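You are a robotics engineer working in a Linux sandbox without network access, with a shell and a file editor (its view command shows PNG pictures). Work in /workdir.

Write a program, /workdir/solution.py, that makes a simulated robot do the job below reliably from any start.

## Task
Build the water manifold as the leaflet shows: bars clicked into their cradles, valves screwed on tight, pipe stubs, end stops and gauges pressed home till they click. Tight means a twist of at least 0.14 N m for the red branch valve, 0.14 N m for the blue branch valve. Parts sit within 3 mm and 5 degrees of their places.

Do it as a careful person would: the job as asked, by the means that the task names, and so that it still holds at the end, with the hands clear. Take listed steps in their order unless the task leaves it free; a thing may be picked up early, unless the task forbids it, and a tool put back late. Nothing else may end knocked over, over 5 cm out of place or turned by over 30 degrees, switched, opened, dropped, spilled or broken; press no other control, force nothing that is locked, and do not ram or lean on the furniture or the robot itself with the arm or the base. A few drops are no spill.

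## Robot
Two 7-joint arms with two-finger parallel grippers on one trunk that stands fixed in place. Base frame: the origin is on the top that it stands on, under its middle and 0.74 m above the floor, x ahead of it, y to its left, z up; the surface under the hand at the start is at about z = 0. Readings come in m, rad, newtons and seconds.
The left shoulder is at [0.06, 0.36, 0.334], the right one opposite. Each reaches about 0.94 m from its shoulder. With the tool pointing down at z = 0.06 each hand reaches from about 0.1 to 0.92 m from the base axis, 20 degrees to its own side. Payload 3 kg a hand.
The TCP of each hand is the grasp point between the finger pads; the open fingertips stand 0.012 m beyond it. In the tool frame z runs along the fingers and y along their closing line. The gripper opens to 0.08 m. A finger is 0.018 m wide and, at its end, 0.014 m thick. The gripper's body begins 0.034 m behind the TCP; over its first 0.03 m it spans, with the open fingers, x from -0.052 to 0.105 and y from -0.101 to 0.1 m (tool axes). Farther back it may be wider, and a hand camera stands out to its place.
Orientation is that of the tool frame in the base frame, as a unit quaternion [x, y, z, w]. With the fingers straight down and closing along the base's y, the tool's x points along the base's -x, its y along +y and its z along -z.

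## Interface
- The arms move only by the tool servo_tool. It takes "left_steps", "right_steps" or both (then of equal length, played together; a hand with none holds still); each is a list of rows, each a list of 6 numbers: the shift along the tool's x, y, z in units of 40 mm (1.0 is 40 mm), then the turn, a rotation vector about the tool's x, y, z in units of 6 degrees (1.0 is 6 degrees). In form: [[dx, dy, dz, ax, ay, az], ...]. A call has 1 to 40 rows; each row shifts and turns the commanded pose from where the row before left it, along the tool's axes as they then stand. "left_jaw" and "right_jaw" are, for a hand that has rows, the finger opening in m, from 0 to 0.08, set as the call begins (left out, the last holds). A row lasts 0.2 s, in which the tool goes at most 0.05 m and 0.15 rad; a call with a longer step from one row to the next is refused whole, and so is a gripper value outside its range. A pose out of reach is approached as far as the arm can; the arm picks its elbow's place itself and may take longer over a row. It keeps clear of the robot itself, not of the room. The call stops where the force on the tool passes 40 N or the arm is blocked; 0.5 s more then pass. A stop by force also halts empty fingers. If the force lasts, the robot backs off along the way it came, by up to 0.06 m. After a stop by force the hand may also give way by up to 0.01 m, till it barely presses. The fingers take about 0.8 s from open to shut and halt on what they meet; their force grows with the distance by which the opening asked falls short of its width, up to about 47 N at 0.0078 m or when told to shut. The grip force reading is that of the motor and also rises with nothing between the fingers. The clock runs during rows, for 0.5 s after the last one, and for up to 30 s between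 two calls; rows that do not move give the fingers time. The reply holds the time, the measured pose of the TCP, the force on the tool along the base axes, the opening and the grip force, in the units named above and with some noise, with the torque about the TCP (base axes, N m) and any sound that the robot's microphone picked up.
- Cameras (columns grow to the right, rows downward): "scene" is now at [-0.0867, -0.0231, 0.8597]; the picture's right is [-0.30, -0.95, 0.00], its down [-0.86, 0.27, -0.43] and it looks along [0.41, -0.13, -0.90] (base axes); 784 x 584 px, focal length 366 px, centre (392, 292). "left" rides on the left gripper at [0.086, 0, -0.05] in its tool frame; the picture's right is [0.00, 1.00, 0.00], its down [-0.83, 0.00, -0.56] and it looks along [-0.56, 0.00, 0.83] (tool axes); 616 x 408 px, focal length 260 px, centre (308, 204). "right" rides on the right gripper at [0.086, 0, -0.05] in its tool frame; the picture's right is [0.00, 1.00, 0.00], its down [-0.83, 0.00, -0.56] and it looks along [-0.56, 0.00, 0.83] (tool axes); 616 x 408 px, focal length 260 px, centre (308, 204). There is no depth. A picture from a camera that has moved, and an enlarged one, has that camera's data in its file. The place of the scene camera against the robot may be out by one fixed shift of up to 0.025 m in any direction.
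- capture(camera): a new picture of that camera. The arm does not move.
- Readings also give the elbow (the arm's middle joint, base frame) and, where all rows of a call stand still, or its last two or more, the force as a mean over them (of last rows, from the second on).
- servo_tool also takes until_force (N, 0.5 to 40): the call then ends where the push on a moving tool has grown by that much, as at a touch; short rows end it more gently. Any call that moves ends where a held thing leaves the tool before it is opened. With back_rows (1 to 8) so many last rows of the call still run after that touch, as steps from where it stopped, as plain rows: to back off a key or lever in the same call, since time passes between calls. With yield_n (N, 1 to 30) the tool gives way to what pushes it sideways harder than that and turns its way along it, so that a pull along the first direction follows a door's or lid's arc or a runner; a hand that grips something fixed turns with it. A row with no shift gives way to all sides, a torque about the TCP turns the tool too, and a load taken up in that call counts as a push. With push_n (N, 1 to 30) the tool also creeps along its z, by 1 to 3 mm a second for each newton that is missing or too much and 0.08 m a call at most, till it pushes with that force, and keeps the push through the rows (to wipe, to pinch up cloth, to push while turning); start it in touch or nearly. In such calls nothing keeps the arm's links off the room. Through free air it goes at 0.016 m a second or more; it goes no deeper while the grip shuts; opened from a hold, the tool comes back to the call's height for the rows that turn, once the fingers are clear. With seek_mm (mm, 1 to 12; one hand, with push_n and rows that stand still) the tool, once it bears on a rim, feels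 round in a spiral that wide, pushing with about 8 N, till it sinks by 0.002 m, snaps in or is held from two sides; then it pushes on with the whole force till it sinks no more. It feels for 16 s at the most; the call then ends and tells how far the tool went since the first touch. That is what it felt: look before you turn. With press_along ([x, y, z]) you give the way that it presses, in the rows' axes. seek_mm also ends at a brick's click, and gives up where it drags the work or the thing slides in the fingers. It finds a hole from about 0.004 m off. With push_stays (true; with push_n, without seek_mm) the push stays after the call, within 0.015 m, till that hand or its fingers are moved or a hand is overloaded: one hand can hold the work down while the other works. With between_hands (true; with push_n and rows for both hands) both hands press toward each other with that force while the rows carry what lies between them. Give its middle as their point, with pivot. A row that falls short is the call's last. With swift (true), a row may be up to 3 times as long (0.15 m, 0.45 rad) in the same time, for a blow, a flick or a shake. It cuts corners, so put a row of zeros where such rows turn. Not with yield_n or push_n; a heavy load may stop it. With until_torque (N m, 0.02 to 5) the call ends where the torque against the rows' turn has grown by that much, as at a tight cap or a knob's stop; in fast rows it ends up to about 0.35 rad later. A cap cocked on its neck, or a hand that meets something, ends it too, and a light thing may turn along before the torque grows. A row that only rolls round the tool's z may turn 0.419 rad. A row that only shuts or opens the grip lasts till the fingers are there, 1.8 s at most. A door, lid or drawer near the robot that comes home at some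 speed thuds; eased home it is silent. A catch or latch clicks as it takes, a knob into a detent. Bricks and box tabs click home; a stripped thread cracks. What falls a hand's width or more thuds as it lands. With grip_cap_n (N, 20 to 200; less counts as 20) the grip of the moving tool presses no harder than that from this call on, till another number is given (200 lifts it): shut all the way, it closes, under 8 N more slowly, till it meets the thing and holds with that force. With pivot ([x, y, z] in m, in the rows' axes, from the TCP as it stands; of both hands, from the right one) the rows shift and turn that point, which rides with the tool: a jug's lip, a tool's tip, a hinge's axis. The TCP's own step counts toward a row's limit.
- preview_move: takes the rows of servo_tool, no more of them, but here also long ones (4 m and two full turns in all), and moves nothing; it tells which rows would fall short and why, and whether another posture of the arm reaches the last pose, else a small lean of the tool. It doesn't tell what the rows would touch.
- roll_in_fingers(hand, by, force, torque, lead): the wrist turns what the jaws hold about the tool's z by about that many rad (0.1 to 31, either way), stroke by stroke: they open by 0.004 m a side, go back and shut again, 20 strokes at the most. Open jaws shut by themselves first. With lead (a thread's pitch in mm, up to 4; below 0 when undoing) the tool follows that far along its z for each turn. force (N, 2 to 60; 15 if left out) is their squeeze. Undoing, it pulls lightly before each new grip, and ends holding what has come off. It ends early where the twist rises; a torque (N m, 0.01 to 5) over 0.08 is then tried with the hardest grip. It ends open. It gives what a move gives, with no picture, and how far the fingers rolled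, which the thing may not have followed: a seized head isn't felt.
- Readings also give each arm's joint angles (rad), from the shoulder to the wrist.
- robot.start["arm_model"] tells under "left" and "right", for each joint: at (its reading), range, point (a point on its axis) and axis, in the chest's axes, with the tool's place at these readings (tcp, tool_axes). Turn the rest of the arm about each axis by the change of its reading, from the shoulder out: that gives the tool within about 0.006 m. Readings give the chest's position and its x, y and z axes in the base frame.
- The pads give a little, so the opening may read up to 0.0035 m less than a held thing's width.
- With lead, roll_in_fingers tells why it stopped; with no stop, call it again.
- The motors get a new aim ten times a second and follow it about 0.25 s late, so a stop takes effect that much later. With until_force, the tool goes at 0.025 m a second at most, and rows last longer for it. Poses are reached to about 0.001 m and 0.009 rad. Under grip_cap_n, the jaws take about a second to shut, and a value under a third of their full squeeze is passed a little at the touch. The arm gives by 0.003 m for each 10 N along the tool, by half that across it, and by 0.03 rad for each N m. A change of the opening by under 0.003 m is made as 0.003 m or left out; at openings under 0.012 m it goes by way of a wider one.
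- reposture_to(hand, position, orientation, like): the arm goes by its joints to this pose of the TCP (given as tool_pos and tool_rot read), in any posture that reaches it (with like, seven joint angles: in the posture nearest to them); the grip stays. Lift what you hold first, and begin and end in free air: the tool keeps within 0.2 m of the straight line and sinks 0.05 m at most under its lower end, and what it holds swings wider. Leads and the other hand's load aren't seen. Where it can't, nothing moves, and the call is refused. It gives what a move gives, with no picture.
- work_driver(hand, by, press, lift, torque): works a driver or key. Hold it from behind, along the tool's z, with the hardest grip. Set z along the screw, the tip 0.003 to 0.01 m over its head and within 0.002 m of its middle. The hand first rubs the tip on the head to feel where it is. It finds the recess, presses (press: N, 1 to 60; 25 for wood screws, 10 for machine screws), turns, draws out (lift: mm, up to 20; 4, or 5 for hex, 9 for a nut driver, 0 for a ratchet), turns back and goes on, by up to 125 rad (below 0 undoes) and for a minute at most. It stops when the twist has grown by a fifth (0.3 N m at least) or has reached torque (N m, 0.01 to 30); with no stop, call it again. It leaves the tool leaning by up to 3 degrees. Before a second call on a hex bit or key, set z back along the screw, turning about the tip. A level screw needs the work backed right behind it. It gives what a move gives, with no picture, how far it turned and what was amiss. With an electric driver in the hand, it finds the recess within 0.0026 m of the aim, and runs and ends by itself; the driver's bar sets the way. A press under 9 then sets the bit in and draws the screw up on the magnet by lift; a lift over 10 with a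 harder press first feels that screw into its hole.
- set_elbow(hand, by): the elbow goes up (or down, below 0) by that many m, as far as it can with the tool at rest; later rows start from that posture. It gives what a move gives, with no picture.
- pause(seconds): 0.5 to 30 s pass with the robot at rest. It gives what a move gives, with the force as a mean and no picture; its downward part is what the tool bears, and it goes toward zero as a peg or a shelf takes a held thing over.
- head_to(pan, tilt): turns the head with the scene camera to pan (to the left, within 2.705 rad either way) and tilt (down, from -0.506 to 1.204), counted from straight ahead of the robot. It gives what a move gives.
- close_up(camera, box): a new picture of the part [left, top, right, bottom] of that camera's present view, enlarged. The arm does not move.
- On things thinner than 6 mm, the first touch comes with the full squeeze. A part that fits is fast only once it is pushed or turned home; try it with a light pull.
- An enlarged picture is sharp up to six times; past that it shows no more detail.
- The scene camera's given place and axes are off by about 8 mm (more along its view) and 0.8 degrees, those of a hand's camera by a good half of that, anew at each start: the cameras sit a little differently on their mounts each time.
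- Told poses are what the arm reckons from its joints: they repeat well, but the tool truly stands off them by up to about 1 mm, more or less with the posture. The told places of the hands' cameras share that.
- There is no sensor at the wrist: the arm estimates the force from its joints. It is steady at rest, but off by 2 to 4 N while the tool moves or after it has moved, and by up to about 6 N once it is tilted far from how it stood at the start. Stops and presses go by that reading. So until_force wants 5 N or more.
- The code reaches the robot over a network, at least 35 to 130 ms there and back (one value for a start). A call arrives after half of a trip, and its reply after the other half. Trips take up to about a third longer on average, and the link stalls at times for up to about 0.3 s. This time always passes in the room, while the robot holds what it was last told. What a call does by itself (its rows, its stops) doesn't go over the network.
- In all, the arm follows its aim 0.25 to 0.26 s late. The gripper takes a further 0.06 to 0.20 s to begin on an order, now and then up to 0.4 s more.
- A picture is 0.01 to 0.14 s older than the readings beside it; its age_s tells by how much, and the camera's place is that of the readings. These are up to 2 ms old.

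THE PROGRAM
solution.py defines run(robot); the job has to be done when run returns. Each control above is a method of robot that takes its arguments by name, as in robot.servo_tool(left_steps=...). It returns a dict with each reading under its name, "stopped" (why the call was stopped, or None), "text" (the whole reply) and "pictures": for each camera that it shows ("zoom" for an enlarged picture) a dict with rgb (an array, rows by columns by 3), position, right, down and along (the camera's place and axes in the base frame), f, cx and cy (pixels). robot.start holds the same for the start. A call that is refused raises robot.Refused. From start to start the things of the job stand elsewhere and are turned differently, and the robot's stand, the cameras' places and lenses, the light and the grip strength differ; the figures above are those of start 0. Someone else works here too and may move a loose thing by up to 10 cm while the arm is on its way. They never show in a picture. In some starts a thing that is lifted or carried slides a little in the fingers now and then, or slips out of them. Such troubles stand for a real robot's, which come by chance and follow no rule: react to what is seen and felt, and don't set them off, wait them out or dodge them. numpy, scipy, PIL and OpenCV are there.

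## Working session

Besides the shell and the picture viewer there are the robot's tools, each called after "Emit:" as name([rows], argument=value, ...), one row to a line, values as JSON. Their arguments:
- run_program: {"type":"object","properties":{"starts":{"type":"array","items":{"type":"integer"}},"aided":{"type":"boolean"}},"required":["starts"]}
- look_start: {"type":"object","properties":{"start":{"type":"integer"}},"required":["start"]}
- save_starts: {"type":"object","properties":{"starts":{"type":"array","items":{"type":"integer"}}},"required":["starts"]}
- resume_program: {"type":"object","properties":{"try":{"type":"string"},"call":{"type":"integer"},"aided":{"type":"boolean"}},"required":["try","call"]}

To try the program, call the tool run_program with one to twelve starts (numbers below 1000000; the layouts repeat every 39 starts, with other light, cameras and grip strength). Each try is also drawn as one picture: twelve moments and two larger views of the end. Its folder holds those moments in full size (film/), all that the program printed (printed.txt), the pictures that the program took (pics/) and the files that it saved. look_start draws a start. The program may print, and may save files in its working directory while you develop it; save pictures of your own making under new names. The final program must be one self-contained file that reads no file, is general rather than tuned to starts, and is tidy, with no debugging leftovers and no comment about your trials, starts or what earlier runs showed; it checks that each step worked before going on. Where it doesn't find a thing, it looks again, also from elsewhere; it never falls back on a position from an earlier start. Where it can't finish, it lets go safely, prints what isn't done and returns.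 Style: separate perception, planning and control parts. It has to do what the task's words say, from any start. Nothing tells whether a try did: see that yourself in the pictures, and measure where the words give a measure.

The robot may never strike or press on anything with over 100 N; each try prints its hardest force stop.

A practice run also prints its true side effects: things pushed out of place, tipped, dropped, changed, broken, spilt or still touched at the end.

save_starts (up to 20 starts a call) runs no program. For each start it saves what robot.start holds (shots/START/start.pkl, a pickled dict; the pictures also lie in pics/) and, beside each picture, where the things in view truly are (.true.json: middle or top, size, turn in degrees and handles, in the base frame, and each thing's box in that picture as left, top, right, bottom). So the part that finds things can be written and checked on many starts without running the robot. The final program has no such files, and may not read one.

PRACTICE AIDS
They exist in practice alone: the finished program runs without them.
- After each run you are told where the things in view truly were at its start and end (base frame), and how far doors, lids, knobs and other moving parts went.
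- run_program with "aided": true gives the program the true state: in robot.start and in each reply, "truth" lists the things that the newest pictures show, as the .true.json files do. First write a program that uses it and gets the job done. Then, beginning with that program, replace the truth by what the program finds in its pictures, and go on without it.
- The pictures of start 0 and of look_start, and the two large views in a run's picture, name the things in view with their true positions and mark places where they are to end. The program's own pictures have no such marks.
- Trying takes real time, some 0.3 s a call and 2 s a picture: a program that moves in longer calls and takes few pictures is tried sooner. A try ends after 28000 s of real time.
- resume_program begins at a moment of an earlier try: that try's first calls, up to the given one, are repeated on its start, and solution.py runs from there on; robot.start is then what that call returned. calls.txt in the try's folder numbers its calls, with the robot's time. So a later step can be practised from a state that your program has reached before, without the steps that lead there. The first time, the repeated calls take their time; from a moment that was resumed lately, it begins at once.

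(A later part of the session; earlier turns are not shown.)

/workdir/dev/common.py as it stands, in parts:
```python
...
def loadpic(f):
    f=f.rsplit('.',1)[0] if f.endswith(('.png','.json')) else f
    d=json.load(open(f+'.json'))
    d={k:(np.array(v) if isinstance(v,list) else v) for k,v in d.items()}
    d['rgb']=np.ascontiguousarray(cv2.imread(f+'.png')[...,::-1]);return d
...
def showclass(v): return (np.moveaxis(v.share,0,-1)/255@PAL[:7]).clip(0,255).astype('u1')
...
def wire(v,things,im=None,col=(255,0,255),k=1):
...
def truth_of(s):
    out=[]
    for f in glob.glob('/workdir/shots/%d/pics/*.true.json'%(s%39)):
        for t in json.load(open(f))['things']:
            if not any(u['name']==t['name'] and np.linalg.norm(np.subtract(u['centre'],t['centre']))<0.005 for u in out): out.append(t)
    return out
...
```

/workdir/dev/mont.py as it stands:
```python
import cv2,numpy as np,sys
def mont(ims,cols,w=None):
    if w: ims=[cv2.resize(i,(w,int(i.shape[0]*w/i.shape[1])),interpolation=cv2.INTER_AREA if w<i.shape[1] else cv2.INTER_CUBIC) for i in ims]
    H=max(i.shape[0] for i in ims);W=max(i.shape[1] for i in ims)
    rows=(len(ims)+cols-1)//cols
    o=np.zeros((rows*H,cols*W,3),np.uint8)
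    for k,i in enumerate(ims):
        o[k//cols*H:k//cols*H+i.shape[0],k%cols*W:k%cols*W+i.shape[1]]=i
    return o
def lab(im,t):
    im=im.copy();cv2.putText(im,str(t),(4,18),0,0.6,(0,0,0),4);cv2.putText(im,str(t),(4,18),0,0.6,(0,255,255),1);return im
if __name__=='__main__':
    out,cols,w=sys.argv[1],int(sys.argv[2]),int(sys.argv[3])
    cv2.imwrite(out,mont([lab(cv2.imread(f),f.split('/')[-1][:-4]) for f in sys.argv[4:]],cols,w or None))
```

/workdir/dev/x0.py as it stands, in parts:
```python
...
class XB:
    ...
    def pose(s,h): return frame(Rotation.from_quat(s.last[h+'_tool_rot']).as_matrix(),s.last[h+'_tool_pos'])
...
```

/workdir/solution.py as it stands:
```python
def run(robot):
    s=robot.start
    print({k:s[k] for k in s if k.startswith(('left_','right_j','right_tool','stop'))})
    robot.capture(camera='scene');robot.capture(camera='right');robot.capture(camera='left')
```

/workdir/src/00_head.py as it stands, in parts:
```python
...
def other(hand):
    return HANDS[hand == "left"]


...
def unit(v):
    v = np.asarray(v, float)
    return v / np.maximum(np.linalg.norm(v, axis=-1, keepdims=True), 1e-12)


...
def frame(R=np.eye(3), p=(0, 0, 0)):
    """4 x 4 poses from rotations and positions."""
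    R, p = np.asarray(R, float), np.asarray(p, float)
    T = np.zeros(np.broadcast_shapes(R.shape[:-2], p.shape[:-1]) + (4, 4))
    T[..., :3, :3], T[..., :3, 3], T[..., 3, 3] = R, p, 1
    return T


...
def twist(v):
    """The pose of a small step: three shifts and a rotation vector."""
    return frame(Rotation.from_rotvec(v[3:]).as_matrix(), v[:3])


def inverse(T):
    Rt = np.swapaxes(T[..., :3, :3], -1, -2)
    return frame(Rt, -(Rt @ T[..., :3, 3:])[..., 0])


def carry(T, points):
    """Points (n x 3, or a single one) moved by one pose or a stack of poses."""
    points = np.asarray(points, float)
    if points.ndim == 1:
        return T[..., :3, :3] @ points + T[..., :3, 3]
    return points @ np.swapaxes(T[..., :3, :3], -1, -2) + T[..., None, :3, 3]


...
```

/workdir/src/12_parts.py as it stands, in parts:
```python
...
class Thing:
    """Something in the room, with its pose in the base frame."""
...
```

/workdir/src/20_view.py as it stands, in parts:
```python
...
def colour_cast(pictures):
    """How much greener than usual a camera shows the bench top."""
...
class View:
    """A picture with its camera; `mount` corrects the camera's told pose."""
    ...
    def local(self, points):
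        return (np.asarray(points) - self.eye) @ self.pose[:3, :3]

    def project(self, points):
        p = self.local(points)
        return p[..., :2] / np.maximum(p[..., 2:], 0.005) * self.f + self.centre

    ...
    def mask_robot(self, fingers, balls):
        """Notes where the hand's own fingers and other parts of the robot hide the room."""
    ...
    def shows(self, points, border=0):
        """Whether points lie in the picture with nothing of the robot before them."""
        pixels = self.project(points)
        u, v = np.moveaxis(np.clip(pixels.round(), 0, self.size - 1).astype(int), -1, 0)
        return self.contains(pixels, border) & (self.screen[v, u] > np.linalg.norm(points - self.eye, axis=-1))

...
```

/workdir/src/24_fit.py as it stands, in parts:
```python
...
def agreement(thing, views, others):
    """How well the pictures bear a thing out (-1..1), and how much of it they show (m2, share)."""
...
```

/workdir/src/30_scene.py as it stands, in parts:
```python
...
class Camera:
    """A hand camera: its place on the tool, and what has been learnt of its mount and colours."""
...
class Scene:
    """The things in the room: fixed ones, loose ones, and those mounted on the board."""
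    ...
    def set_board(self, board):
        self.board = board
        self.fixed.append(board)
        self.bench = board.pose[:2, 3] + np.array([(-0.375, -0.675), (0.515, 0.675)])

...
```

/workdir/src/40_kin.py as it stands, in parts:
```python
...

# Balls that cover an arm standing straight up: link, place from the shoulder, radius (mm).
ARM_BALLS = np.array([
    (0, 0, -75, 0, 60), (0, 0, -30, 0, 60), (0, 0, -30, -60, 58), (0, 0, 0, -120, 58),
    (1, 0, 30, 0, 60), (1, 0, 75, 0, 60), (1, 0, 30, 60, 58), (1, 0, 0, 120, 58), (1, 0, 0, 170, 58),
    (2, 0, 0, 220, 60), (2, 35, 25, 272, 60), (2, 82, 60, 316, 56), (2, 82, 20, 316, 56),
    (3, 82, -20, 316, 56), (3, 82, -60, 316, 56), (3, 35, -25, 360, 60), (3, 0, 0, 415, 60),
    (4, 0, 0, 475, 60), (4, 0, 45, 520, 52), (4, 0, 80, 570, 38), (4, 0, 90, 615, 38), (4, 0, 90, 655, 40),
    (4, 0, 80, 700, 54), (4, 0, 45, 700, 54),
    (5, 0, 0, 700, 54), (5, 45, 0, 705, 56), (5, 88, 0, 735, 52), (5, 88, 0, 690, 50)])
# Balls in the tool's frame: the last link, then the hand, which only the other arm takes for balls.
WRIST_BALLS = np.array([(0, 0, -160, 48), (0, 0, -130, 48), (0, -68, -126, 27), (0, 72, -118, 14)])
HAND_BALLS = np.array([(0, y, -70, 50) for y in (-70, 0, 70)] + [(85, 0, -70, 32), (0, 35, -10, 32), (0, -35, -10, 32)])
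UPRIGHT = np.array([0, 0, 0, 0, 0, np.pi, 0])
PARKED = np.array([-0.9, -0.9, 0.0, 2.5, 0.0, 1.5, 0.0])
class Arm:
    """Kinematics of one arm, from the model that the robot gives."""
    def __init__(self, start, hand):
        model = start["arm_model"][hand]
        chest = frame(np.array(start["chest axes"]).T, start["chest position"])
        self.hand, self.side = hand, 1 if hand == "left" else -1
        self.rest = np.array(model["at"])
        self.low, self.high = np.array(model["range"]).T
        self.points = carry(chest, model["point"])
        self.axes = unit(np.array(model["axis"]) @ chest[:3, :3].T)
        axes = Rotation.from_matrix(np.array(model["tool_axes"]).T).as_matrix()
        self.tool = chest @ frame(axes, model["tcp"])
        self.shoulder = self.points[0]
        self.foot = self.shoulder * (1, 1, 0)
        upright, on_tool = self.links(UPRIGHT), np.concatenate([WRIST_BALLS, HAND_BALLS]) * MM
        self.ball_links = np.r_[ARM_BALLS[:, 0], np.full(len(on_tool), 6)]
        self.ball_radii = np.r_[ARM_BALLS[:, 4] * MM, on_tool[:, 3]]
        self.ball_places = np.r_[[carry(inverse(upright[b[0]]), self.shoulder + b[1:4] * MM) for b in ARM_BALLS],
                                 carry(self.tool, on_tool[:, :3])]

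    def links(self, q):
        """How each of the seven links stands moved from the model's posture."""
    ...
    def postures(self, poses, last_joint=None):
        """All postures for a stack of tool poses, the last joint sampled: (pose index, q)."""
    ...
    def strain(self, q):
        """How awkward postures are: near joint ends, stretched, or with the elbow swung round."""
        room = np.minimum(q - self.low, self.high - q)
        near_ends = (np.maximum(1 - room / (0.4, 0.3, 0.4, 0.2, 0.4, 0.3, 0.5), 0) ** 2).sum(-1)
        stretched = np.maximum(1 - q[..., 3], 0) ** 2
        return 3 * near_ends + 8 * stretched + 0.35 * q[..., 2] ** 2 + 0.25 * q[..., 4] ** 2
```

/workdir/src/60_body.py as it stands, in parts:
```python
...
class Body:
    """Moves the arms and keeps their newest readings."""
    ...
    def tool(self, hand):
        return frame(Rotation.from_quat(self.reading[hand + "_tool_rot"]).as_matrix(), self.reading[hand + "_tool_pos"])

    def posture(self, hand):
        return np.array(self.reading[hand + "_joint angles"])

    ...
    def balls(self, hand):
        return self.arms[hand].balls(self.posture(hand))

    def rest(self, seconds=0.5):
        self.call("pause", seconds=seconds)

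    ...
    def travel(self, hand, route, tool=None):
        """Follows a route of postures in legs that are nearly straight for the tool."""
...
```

View /workdir/v/a.png

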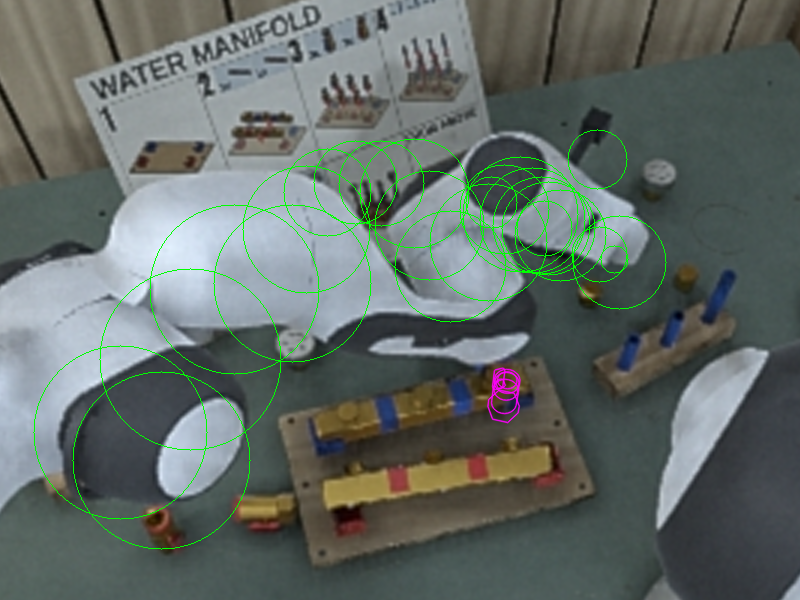

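```bash
cd /workdir && sed -i 's/(4, 0, 45, 520, 52), (4, 0, 80, 570, 38), (4, 0, 90, 615, 38), (4, 0, 90, 655, 40),/(4, 0, -45, 520, 52), (4, 0, -80, 570, 38), (4, 0, -90, 615, 38), (4, 0, -90, 655, 40),/; s/(4, 0, 80, 700, 54), (4, 0, 45, 700, 54),/(4, 0, -80, 700, 54), (4, 0, -45, 700, 54),/' src/40_kin.py && cat > dev/x1.py <<'E'
def run(robot):
    import pickle
    b=Body(robot);out=[]
    def snap(h): out.append((robot.capture(camera=h)['pictures'][h],{k:b.posture(k) for k in HANDS}))
    robot.head_to(pan=0,tilt=.9)
    for h,s in (('left',1),('right',-1)):
        o=other(h);b.travel(o,[b.posture(o),PARKED])
        # the other hand's camera looks at this arm from the side
        A=b.arms[o];C=Camera(robot.start['pictures'][o],b.tool(o) if 0 else frame(Rotation.from_quat(robot.start[o+'_tool_rot']).as_matrix(),robot.start[o+'_tool_pos']))
        z=unit(np.array([-.1,s,-.15]));x=unit(np.cross(z,EZ));T=frame(np.c_[x,np.cross(z,x),z],(.4,-s*.2,.55))@inverse(C.on_tool)
        i,q=A.postures(T[None]@twist(np.zeros(6)))
        if not len(q):
            T=frame(np.c_[-x,-np.cross(z,x),z],(.4,-s*.2,.55))@inverse(C.on_tool);i,q=A.postures(T[None])
        q=q[np.argmin(A.strain(q))]
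        b.travel(h,[b.posture(h),np.array([0,0,0,1.7,0,1.4,0])])
        b.travel(o,[b.posture(o),q])
        for p in ([0,0,0,1.7,0,1.4,0],[0,0.1,0,1.6,1.57,1.4,0],[0,-.3,s*1.0,1.9,-1.57,1.4,1.5]):
            try: b.travel(h,[b.posture(h),np.array(p,float)])
            except Setback as e: print(e)
            b.rest();snap('scene');snap(o)
        b.travel(o,[b.posture(o),PARKED]);b.travel(h,[b.posture(h),PARKED])
    pickle.dump(out,open('arm.pkl','wb'))
E
cat src/*.py dev/x1.py > solution.py
```

```text
(no output)
```

Emit:
run_program(starts=[12])

```text
start 12: the program ran to its end; ended at 64 s after 53 calls; force stops 0; side effects: none; picture: runs/029_start12/film.png
truly, at the start (base frame, m): hot manifold bar middle [0.177, 0.087, 0.02], turned -82.0 degrees; red branch valve middle [0.295, 0.034, 0.014], turned 75.0 degrees; long red pipe stub middle [0.394, 0.22, 0.055], turned -78.0 degrees; pressure gauge middle [0.473, -0.036, 0.02], turned 57.0 degrees; red branch valve middle [0.293, 0.132, 0.029], turned -55.0 degrees; short red pipe stub middle [0.406, 0.162, 0.04], turned -78.0 degrees; end stop middle [0.528, 0.163, 0.013], turned -57.0 degrees; red branch valve middle [0.569, 0.279, 0.014], turned 116.0 degrees; short red pipe stub middle [0.419, 0.103, 0.04], turned -78.0 degrees; end stop middle [0.593, 0.167, 0.013], turned -124.0 degrees; blue branch valve middle [0.444, -0.278, 0.014], turned -18.0 degrees; short blue pipe stub middle [0.359, -0.381, 0.04], turned -74.0 degrees; end stop middle [0.468, -0.384, 0.013], turned -88.0 degrees; blue branch valve middle [0.553, -0.395, 0.014], turned 132.0 degrees; short blue pipe stub middle [0.375, -0.438, 0.04], turned -74.0 degrees; end stop middle [0.461, -0.502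, 0.013], turned -97.0 degrees
truly, at the end (base frame, m): hot manifold bar middle [0.177, 0.087, 0.02], turned -82.0 degrees; red branch valve middle [0.295, 0.034, 0.014], turned 75.0 degrees; long red pipe stub middle [0.394, 0.22, 0.055], turned -78.0 degrees; pressure gauge middle [0.473, -0.036, 0.02], turned 57.0 degrees; red branch valve middle [0.293, 0.132, 0.029], turned -55.0 degrees; short red pipe stub middle [0.406, 0.162, 0.04], turned -78.0 degrees; end stop middle [0.528, 0.163, 0.013], turned -57.0 degrees; red branch valve middle [0.569, 0.279, 0.014], turned 116.0 degrees; short red pipe stub middle [0.419, 0.103, 0.04], turned -78.0 degrees; end stop middle [0.593, 0.167, 0.013], turned -124.0 degrees; cold manifold bar middle [0.185, -0.546, 0.014], turned 126.0 degrees; blue branch valve middle [0.444, -0.278, 0.014], turned -18.0 degrees; short blue pipe stub middle [0.359, -0.381, 0.04], turned -74.0 degrees; end stop middle [0.468, -0.384, 0.013], turned -88.0 degrees; blue branch valve middle [0.553, -0.395, 0.014], turned 132.0 degrees; short blue pipe stub middle [0.375, -0.438, 0.04], turned -74.0 degrees
```

```bash
cd /workdir && cat > dev/t_dbg.py <<'E'
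from common import *
start=pickle.load(open('shots/12/start.pkl','rb'));arms={h:Arm(start,h) for h in HANDS}
D=pickle.load(open('runs/029_start12/arm.pkl','rb'));ims=[]
for k in (1,3,5,7,9,11):
    p,qs=D[k];w=View(p);h='left' if k<6 else 'right';im=np.ascontiguousarray(p['rgb'][...,::-1])
    b=arms[h].balls(qs[h])[:len(ARM_BALLS)+4]
    for x,l in zip(b,arms[h].ball_links):
        z=w.local(x[:3])[2]
        if z>.1:
            # sphere outline
            c=x[:3]-w.eye;d=np.linalg.norm(c);u=unit(np.cross(c,EZ));v=np.cross(c/d,u);a=np.linspace(0,6.3,30)[:,None]
            r=x[3]*d/np.sqrt(d*d-x[3]**2)
            cv2.polylines(im,[w.project(x[:3]+r*(np.cos(a)*u+np.sin(a)*v)).astype('i4')],True,[(0,255,0),(0,0,255),(255,0,0)][l%3],1)
    ims.append(im)
cv2.imwrite('v/a.png',mont(ims,3,560))
E
python3 dev/t_dbg.py
```

```text
(no output)
```

View /workdir/v/a.png

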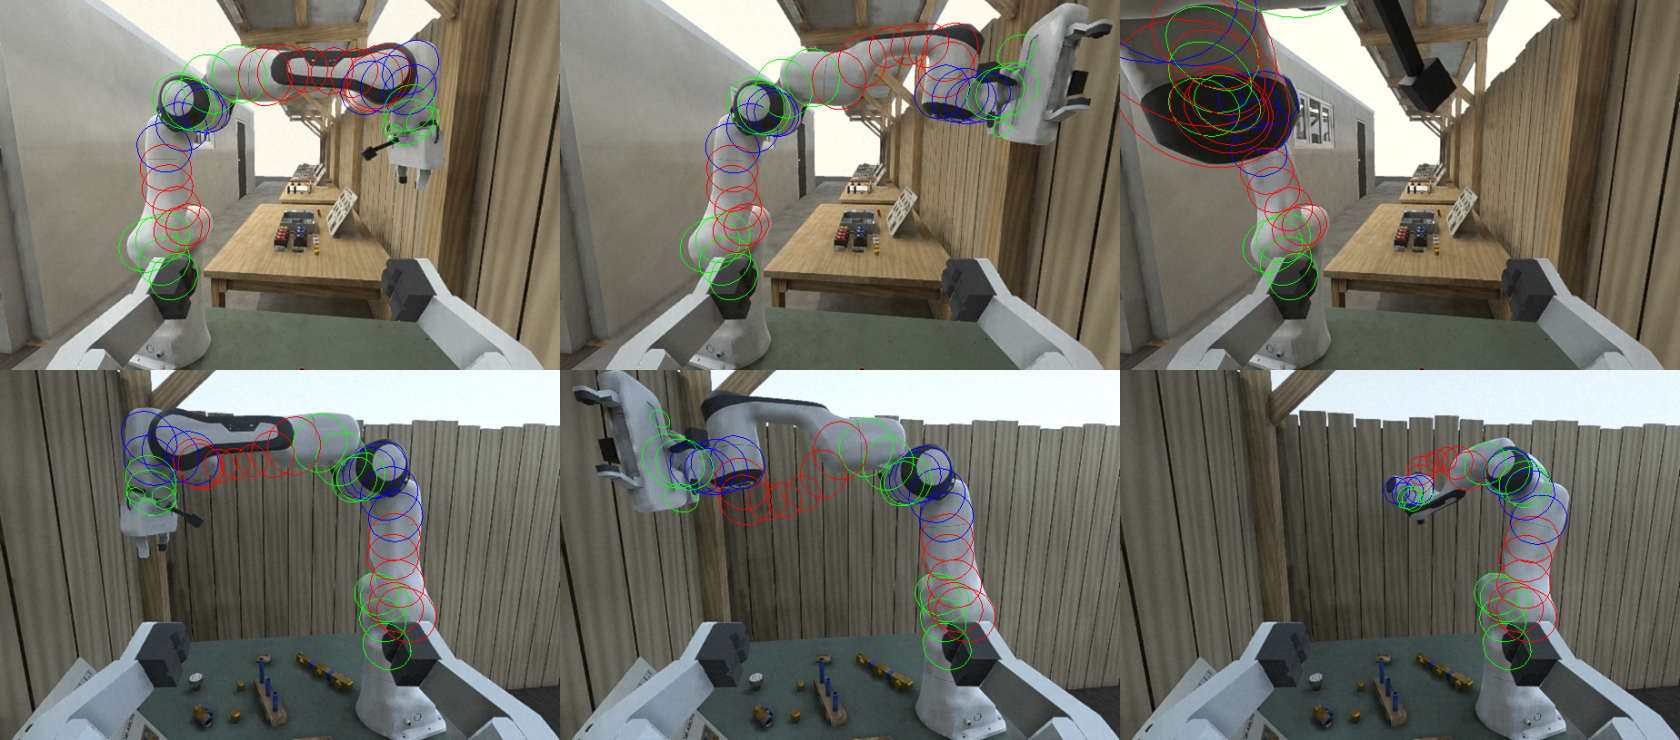

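```bash
cd /workdir && python3 - <<'E'
import re
p='src/40_kin.py';s=open(p).read()
s=s.replace("(4, 0, -45, 520, 52), (4, 0, -80, 570, 38), (4, 0, -90, 615, 38), (4, 0, -90, 655, 40),","(4, 0, 45, 520, 52), (4, 0, 80, 570, 40), (4, 0, 90, 615, 40), (4, 0, 90, 655, 42),")
s=s.replace("(4, 0, -80, 700, 54), (4, 0, -45, 700, 54),","(4, 0, 85, 700, 54), (4, 0, 45, 700, 54),")
s=s.replace("# Balls that cover an arm standing straight up: link, place from the shoulder, radius (mm).","# Balls that cover the right arm standing straight up: link, place from the shoulder, radius (mm).\n# The left arm is its mirror image.")
s=s.replace("""        self.ball_places = np.r_[[carry(inverse(upright[b[0]]), self.shoulder + b[1:4] * MM) for b in ARM_BALLS],
                                 carry(self.tool, on_tool[:, :3])]""","""        places = self.shoulder + ARM_BALLS[:, 1:4] * (1, -self.side, 1) * MM
        self.ball_places = np.r_[[carry(inverse(upright[link]), p) for link, p in zip(ARM_BALLS[:, 0], places)],
                                 carry(self.tool, on_tool[:, :3])]""")
open(p,'w').write(s)
E
sed -i 's/for k in (1,3,5,7,9,11)/for k in (1,3,7,9)/; s/mont(ims,3,560)/mont([i[:260,130:560] if n<2 else i[:260,0:500] for n,i in enumerate(ims)],2,760)/' dev/t_dbg.py; python3 dev/t_dbg.py
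```

```text
(no output)
```

View /workdir/v/a.png

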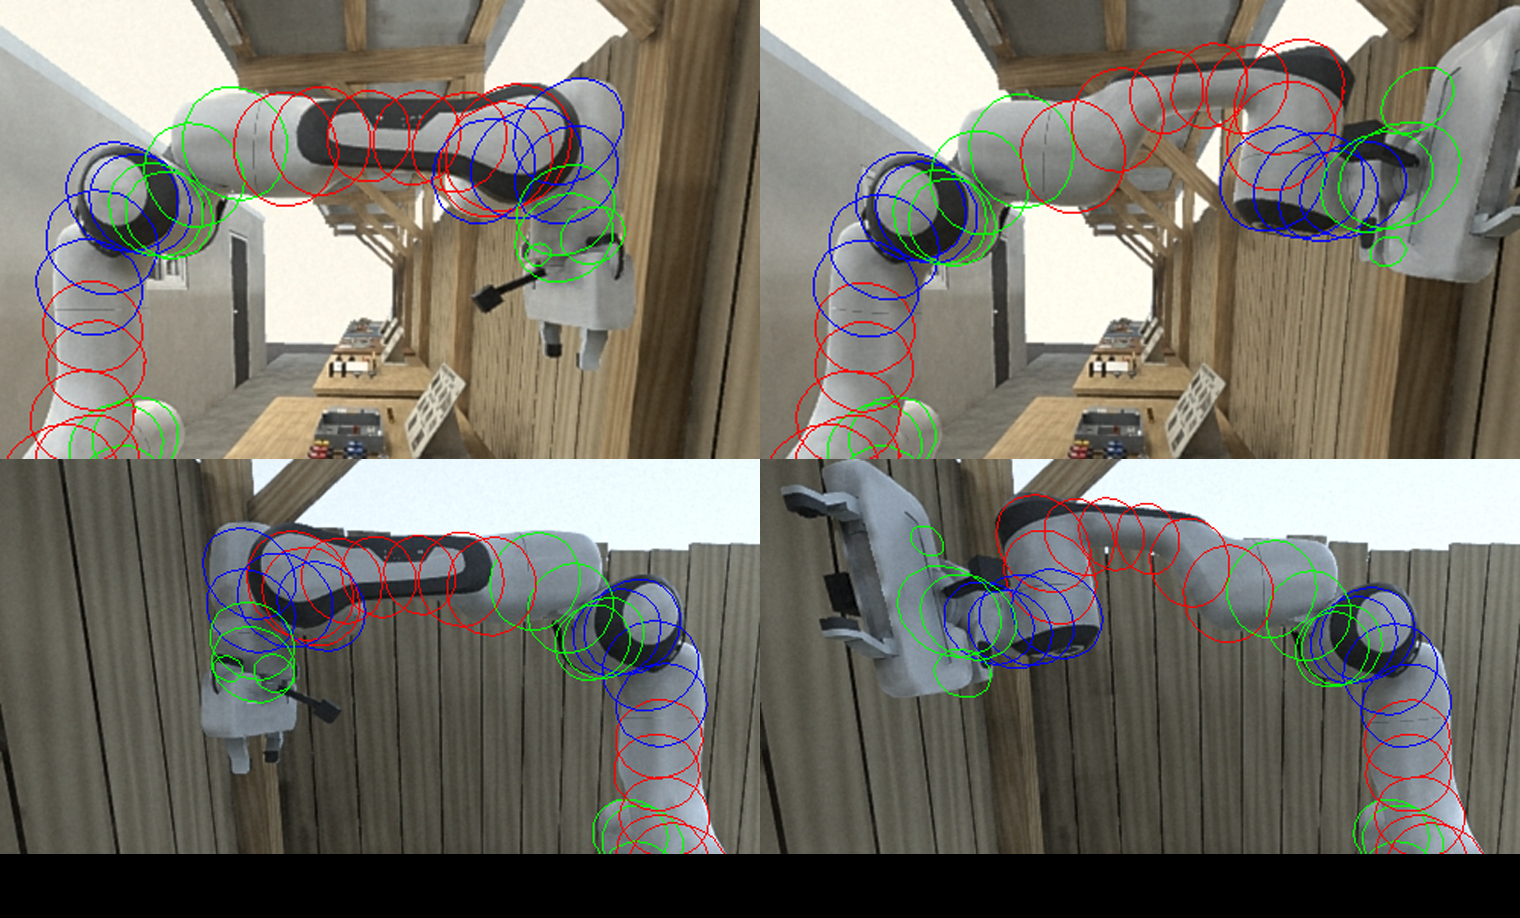

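```bash
cd /workdir && python3 - <<'E'
p='src/40_kin.py';s=open(p).read()
s=s.replace("(3, 35, -25, 360, 60), (3, 0, 0, 415, 60),","(3, 35, -25, 360, 60), (3, 0, 0, 385, 62), (3, 0, 0, 430, 60),").replace("(5, 0, 0, 700, 54),","(5, 0, -8, 700, 56),")
s=s.replace("""        upright, on_tool = self.links(UPRIGHT), np.concatenate([WRIST_BALLS, HAND_BALLS]) * MM
""","""        upright, on_tool = self.links(UPRIGHT), np.concatenate([WRIST_BALLS, HAND_BALLS]) * MM
        mirror = (1, -self.side, 1)
""").replace("ARM_BALLS[:, 1:4] * (1, -self.side, 1) * MM","ARM_BALLS[:, 1:4] * mirror * MM").replace("carry(self.tool, on_tool[:, :3])]","carry(self.tool, on_tool[:, :3] * mirror)]")
open(p,'w').write(s)
E
cat >> dev/common.py <<'E'
def load_scene(f,s):
    start=pickle.load(open('/workdir/shots/%d/start.pkl'%(s%39),'rb'));arms={h:Arm(start,h) for h in HANDS}
    sc=Scene([a.foot for a in arms.values()]);sc.unseen=[]
    for t in [Thing(*t) for t in pickle.load(open(f,'rb'))]:
        if t.kind=='board': sc.set_board(t)
        elif t.kind=='leaflet': sc.fixed.append(t)
        elif t.kind not in('mast','arm foot'): sc.loose.append(t)
    return arms,sc
np.set_printoptions(precision=3,suppress=True,linewidth=200)
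E
ls runs/026_start14/pics | awk -F_ '$1>420 && $1<440' | tr '\n' ' '; cat > dev/t_dbg.py <<'E'
from common import *
arms,sc=load_scene('runs/026_start14/scene.pkl',14)
for t in sc.loose:
    if t.kind in('valve','end stop'): print(t,t.middle,t.pose[2,:3])
print([(t['centre'],t['name']) for t in truth_of(14) if 'stop' in t['name'] or 'valve' in t['name']])
E
python3 dev/t_dbg.py; grep -n "capture" runs/026_start14/calls.txt | awk '$2>785 && $2<800'
```

```text
428_left.json 428_left.png 439_left.json 439_left.png red valve [ 0.481 -0.129  0.014] [-0.  1.  0.]
blue valve [ 0.29  -0.476  0.014] [-0.  1.  0.]
blue valve [ 0.497 -0.315  0.014] [-0.  1.  0.]
red valve [0.308 0.109 0.029] [0. 0. 1.]
blue valve [ 0.278 -0.611  0.014] [-0.  1.  0.]
red valve [0.438 0.332 0.014] [-0.  1.  0.]
end stop [ 0.444 -0.272  0.013] [0. 0. 1.]
end stop [ 0.295 -0.499  0.012] [-1.  0.  0.]
end stop [0.483 0.155 0.013] [0. 0. 1.]
end stop [0.581 0.232 0.013] [0. 0. 1.]
end stop [ 0.571 -0.498  0.013] [0. 0. 1.]
[([0.481, -0.13, 0.014], 'red branch valve'), ([0.309, 0.108, 0.029], 'red branch valve'), ([0.482, 0.154, 0.013], 'end stop'), ([0.438, 0.33, 0.014], 'red branch valve'), ([0.58, 0.231, 0.013], 'end stop'), ([0.497, -0.314, 0.014], 'blue branch valve'), ([0.443, -0.272, 0.013], 'end stop'), ([0.278, -0.61, 0.014], 'blue branch valve')]
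427:427 793.4 s capture
```

```bash
cd /workdir && ls runs/026_start14/pics | wc -l; ls runs/026_start14/pics/*.json | xargs -n1 basename | tr '\n' ' ' | cut -c1-1500
```

```text
222
000_left.json 000_right.json 000_scene.json 007_zoom.json 008_zoom.json 009_zoom.json 010_zoom.json 013_zoom.json 014_zoom.json 015_zoom.json 016_zoom.json 020_zoom.json 021_zoom.json 022_zoom.json 023_zoom.json 026_zoom.json 027_zoom.json 028_zoom.json 029_zoom.json 033_zoom.json 034_zoom.json 035_zoom.json 036_zoom.json 041_left.json 045_left.json 048_left.json 052_left.json 061_zoom.json 062_zoom.json 063_zoom.json 064_zoom.json 067_zoom.json 068_zoom.json 069_zoom.json 070_zoom.json 074_zoom.json 075_zoom.json 076_zoom.json 077_zoom.json 081_zoom.json 082_zoom.json 083_zoom.json 084_zoom.json 087_zoom.json 088_zoom.json 089_zoom.json 090_zoom.json 096_right.json 100_right.json 103_right.json 107_right.json 114_right.json 135_right.json 136_zoom.json 147_right.json 156_right.json 170_right.json 171_zoom.json 175_right.json 176_zoom.json 205_left.json 222_left.json 223_zoom.json 226_left.json 227_zoom.json 261_right.json 272_right.json 273_zoom.json 281_right.json 285_right.json 296_right.json 297_zoom.json 300_right.json 301_zoom.json 324_left.json 325_zoom.json 336_left.json 337_zoom.json 345_right.json 358_right.json 359_zoom.json 366_right.json 370_right.json 383_right.json 384_zoom.json 387_right.json 388_zoom.json 404_right.json 405_zoom.json 418_right.json 419_zoom.json 428_left.json 439_left.json 440_zoom.json 444_left.json 445_zoom.json 475_right.json 486_right.json 487_zoom.json 490_right.json 491_zoom.json 515_right.json 527_right.json 528_zoom.json 531_right.jso
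```

```bash
cd /workdir && cat >> dev/common.py <<'E'
def picture_of(d,nums):
    ps=[loadpic(glob.glob('%s/pics/%03d_*.png'%(d,n))[0]) for n in nums]
    if len(ps)==4: return {**ps[0],'rgb':np.vstack([np.hstack([ps[0]['rgb'],ps[1]['rgb']]),np.hstack([ps[2]['rgb'],ps[3]['rgb']])])}
    return ps[0]
def view_of(d,spec):
    nums,mount,cast,fingers,balls=spec;v=View(picture_of(d,nums),mount,cast);v.mask_robot(fingers,balls);return v
def crop(v,im,p,r=.06,n=300):
    u=v.project(p);h=max(int(r*v.f/v.local(p)[2]),10)
    M=np.array([[n/2/h,0,n/2-u[0]*n/2/h],[0,n/2/h,n/2-u[1]*n/2/h]]);return cv2.warpAffine(im,M,(n,n),flags=cv2.INTER_CUBIC)
E
cat > dev/t_dbg.py <<'E'
from common import *
d='runs/026_start14'
arms,sc=load_scene(d+'/scene.pkl',14)
ps=[picture_of(d,range(n,n+4)) for n in (61,67,74,81,87)];cast=colour_cast(ps)
V=[View(p,twist(np.array([-.0021,-.0036,-.0097,0,0,0])),cast) for p in ps]
P=np.array([.29,-.48,.014]);near=[t for t in sc.loose if np.linalg.norm(t.middle-P)<.04];ims=[]
for v in V:
    if v.shows(P[None])[0]:
        ims+=[crop(v,wire(v,near),P),crop(v,showclass(v),P)]
        print([(str(t),np.round(agreement(t,[v],sc.things),4)) for t in near])
cv2.imwrite('v/a.png',mont(ims,6))
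E
python3 dev/t_dbg.py
```

```text
[('blue valve', array([0.784, 0.003, 1.   ])), ('end stop', array([0.491, 0.   , 0.034]))]
[('blue valve', array([0.778, 0.004, 1.   ])), ('end stop', array([-0.329,  0.   ,  0.044]))]
[('blue valve', array([0.783, 0.004, 0.956])), ('end stop', array([0.375, 0.   , 0.184]))]
[('blue valve', array([0.853, 0.002, 0.95 ])), ('end stop', array([0.563, 0.   , 0.161]))]
[('blue valve', array([0.856, 0.004, 0.954])), ('end stop', array([0.697, 0.   , 0.152]))]
```

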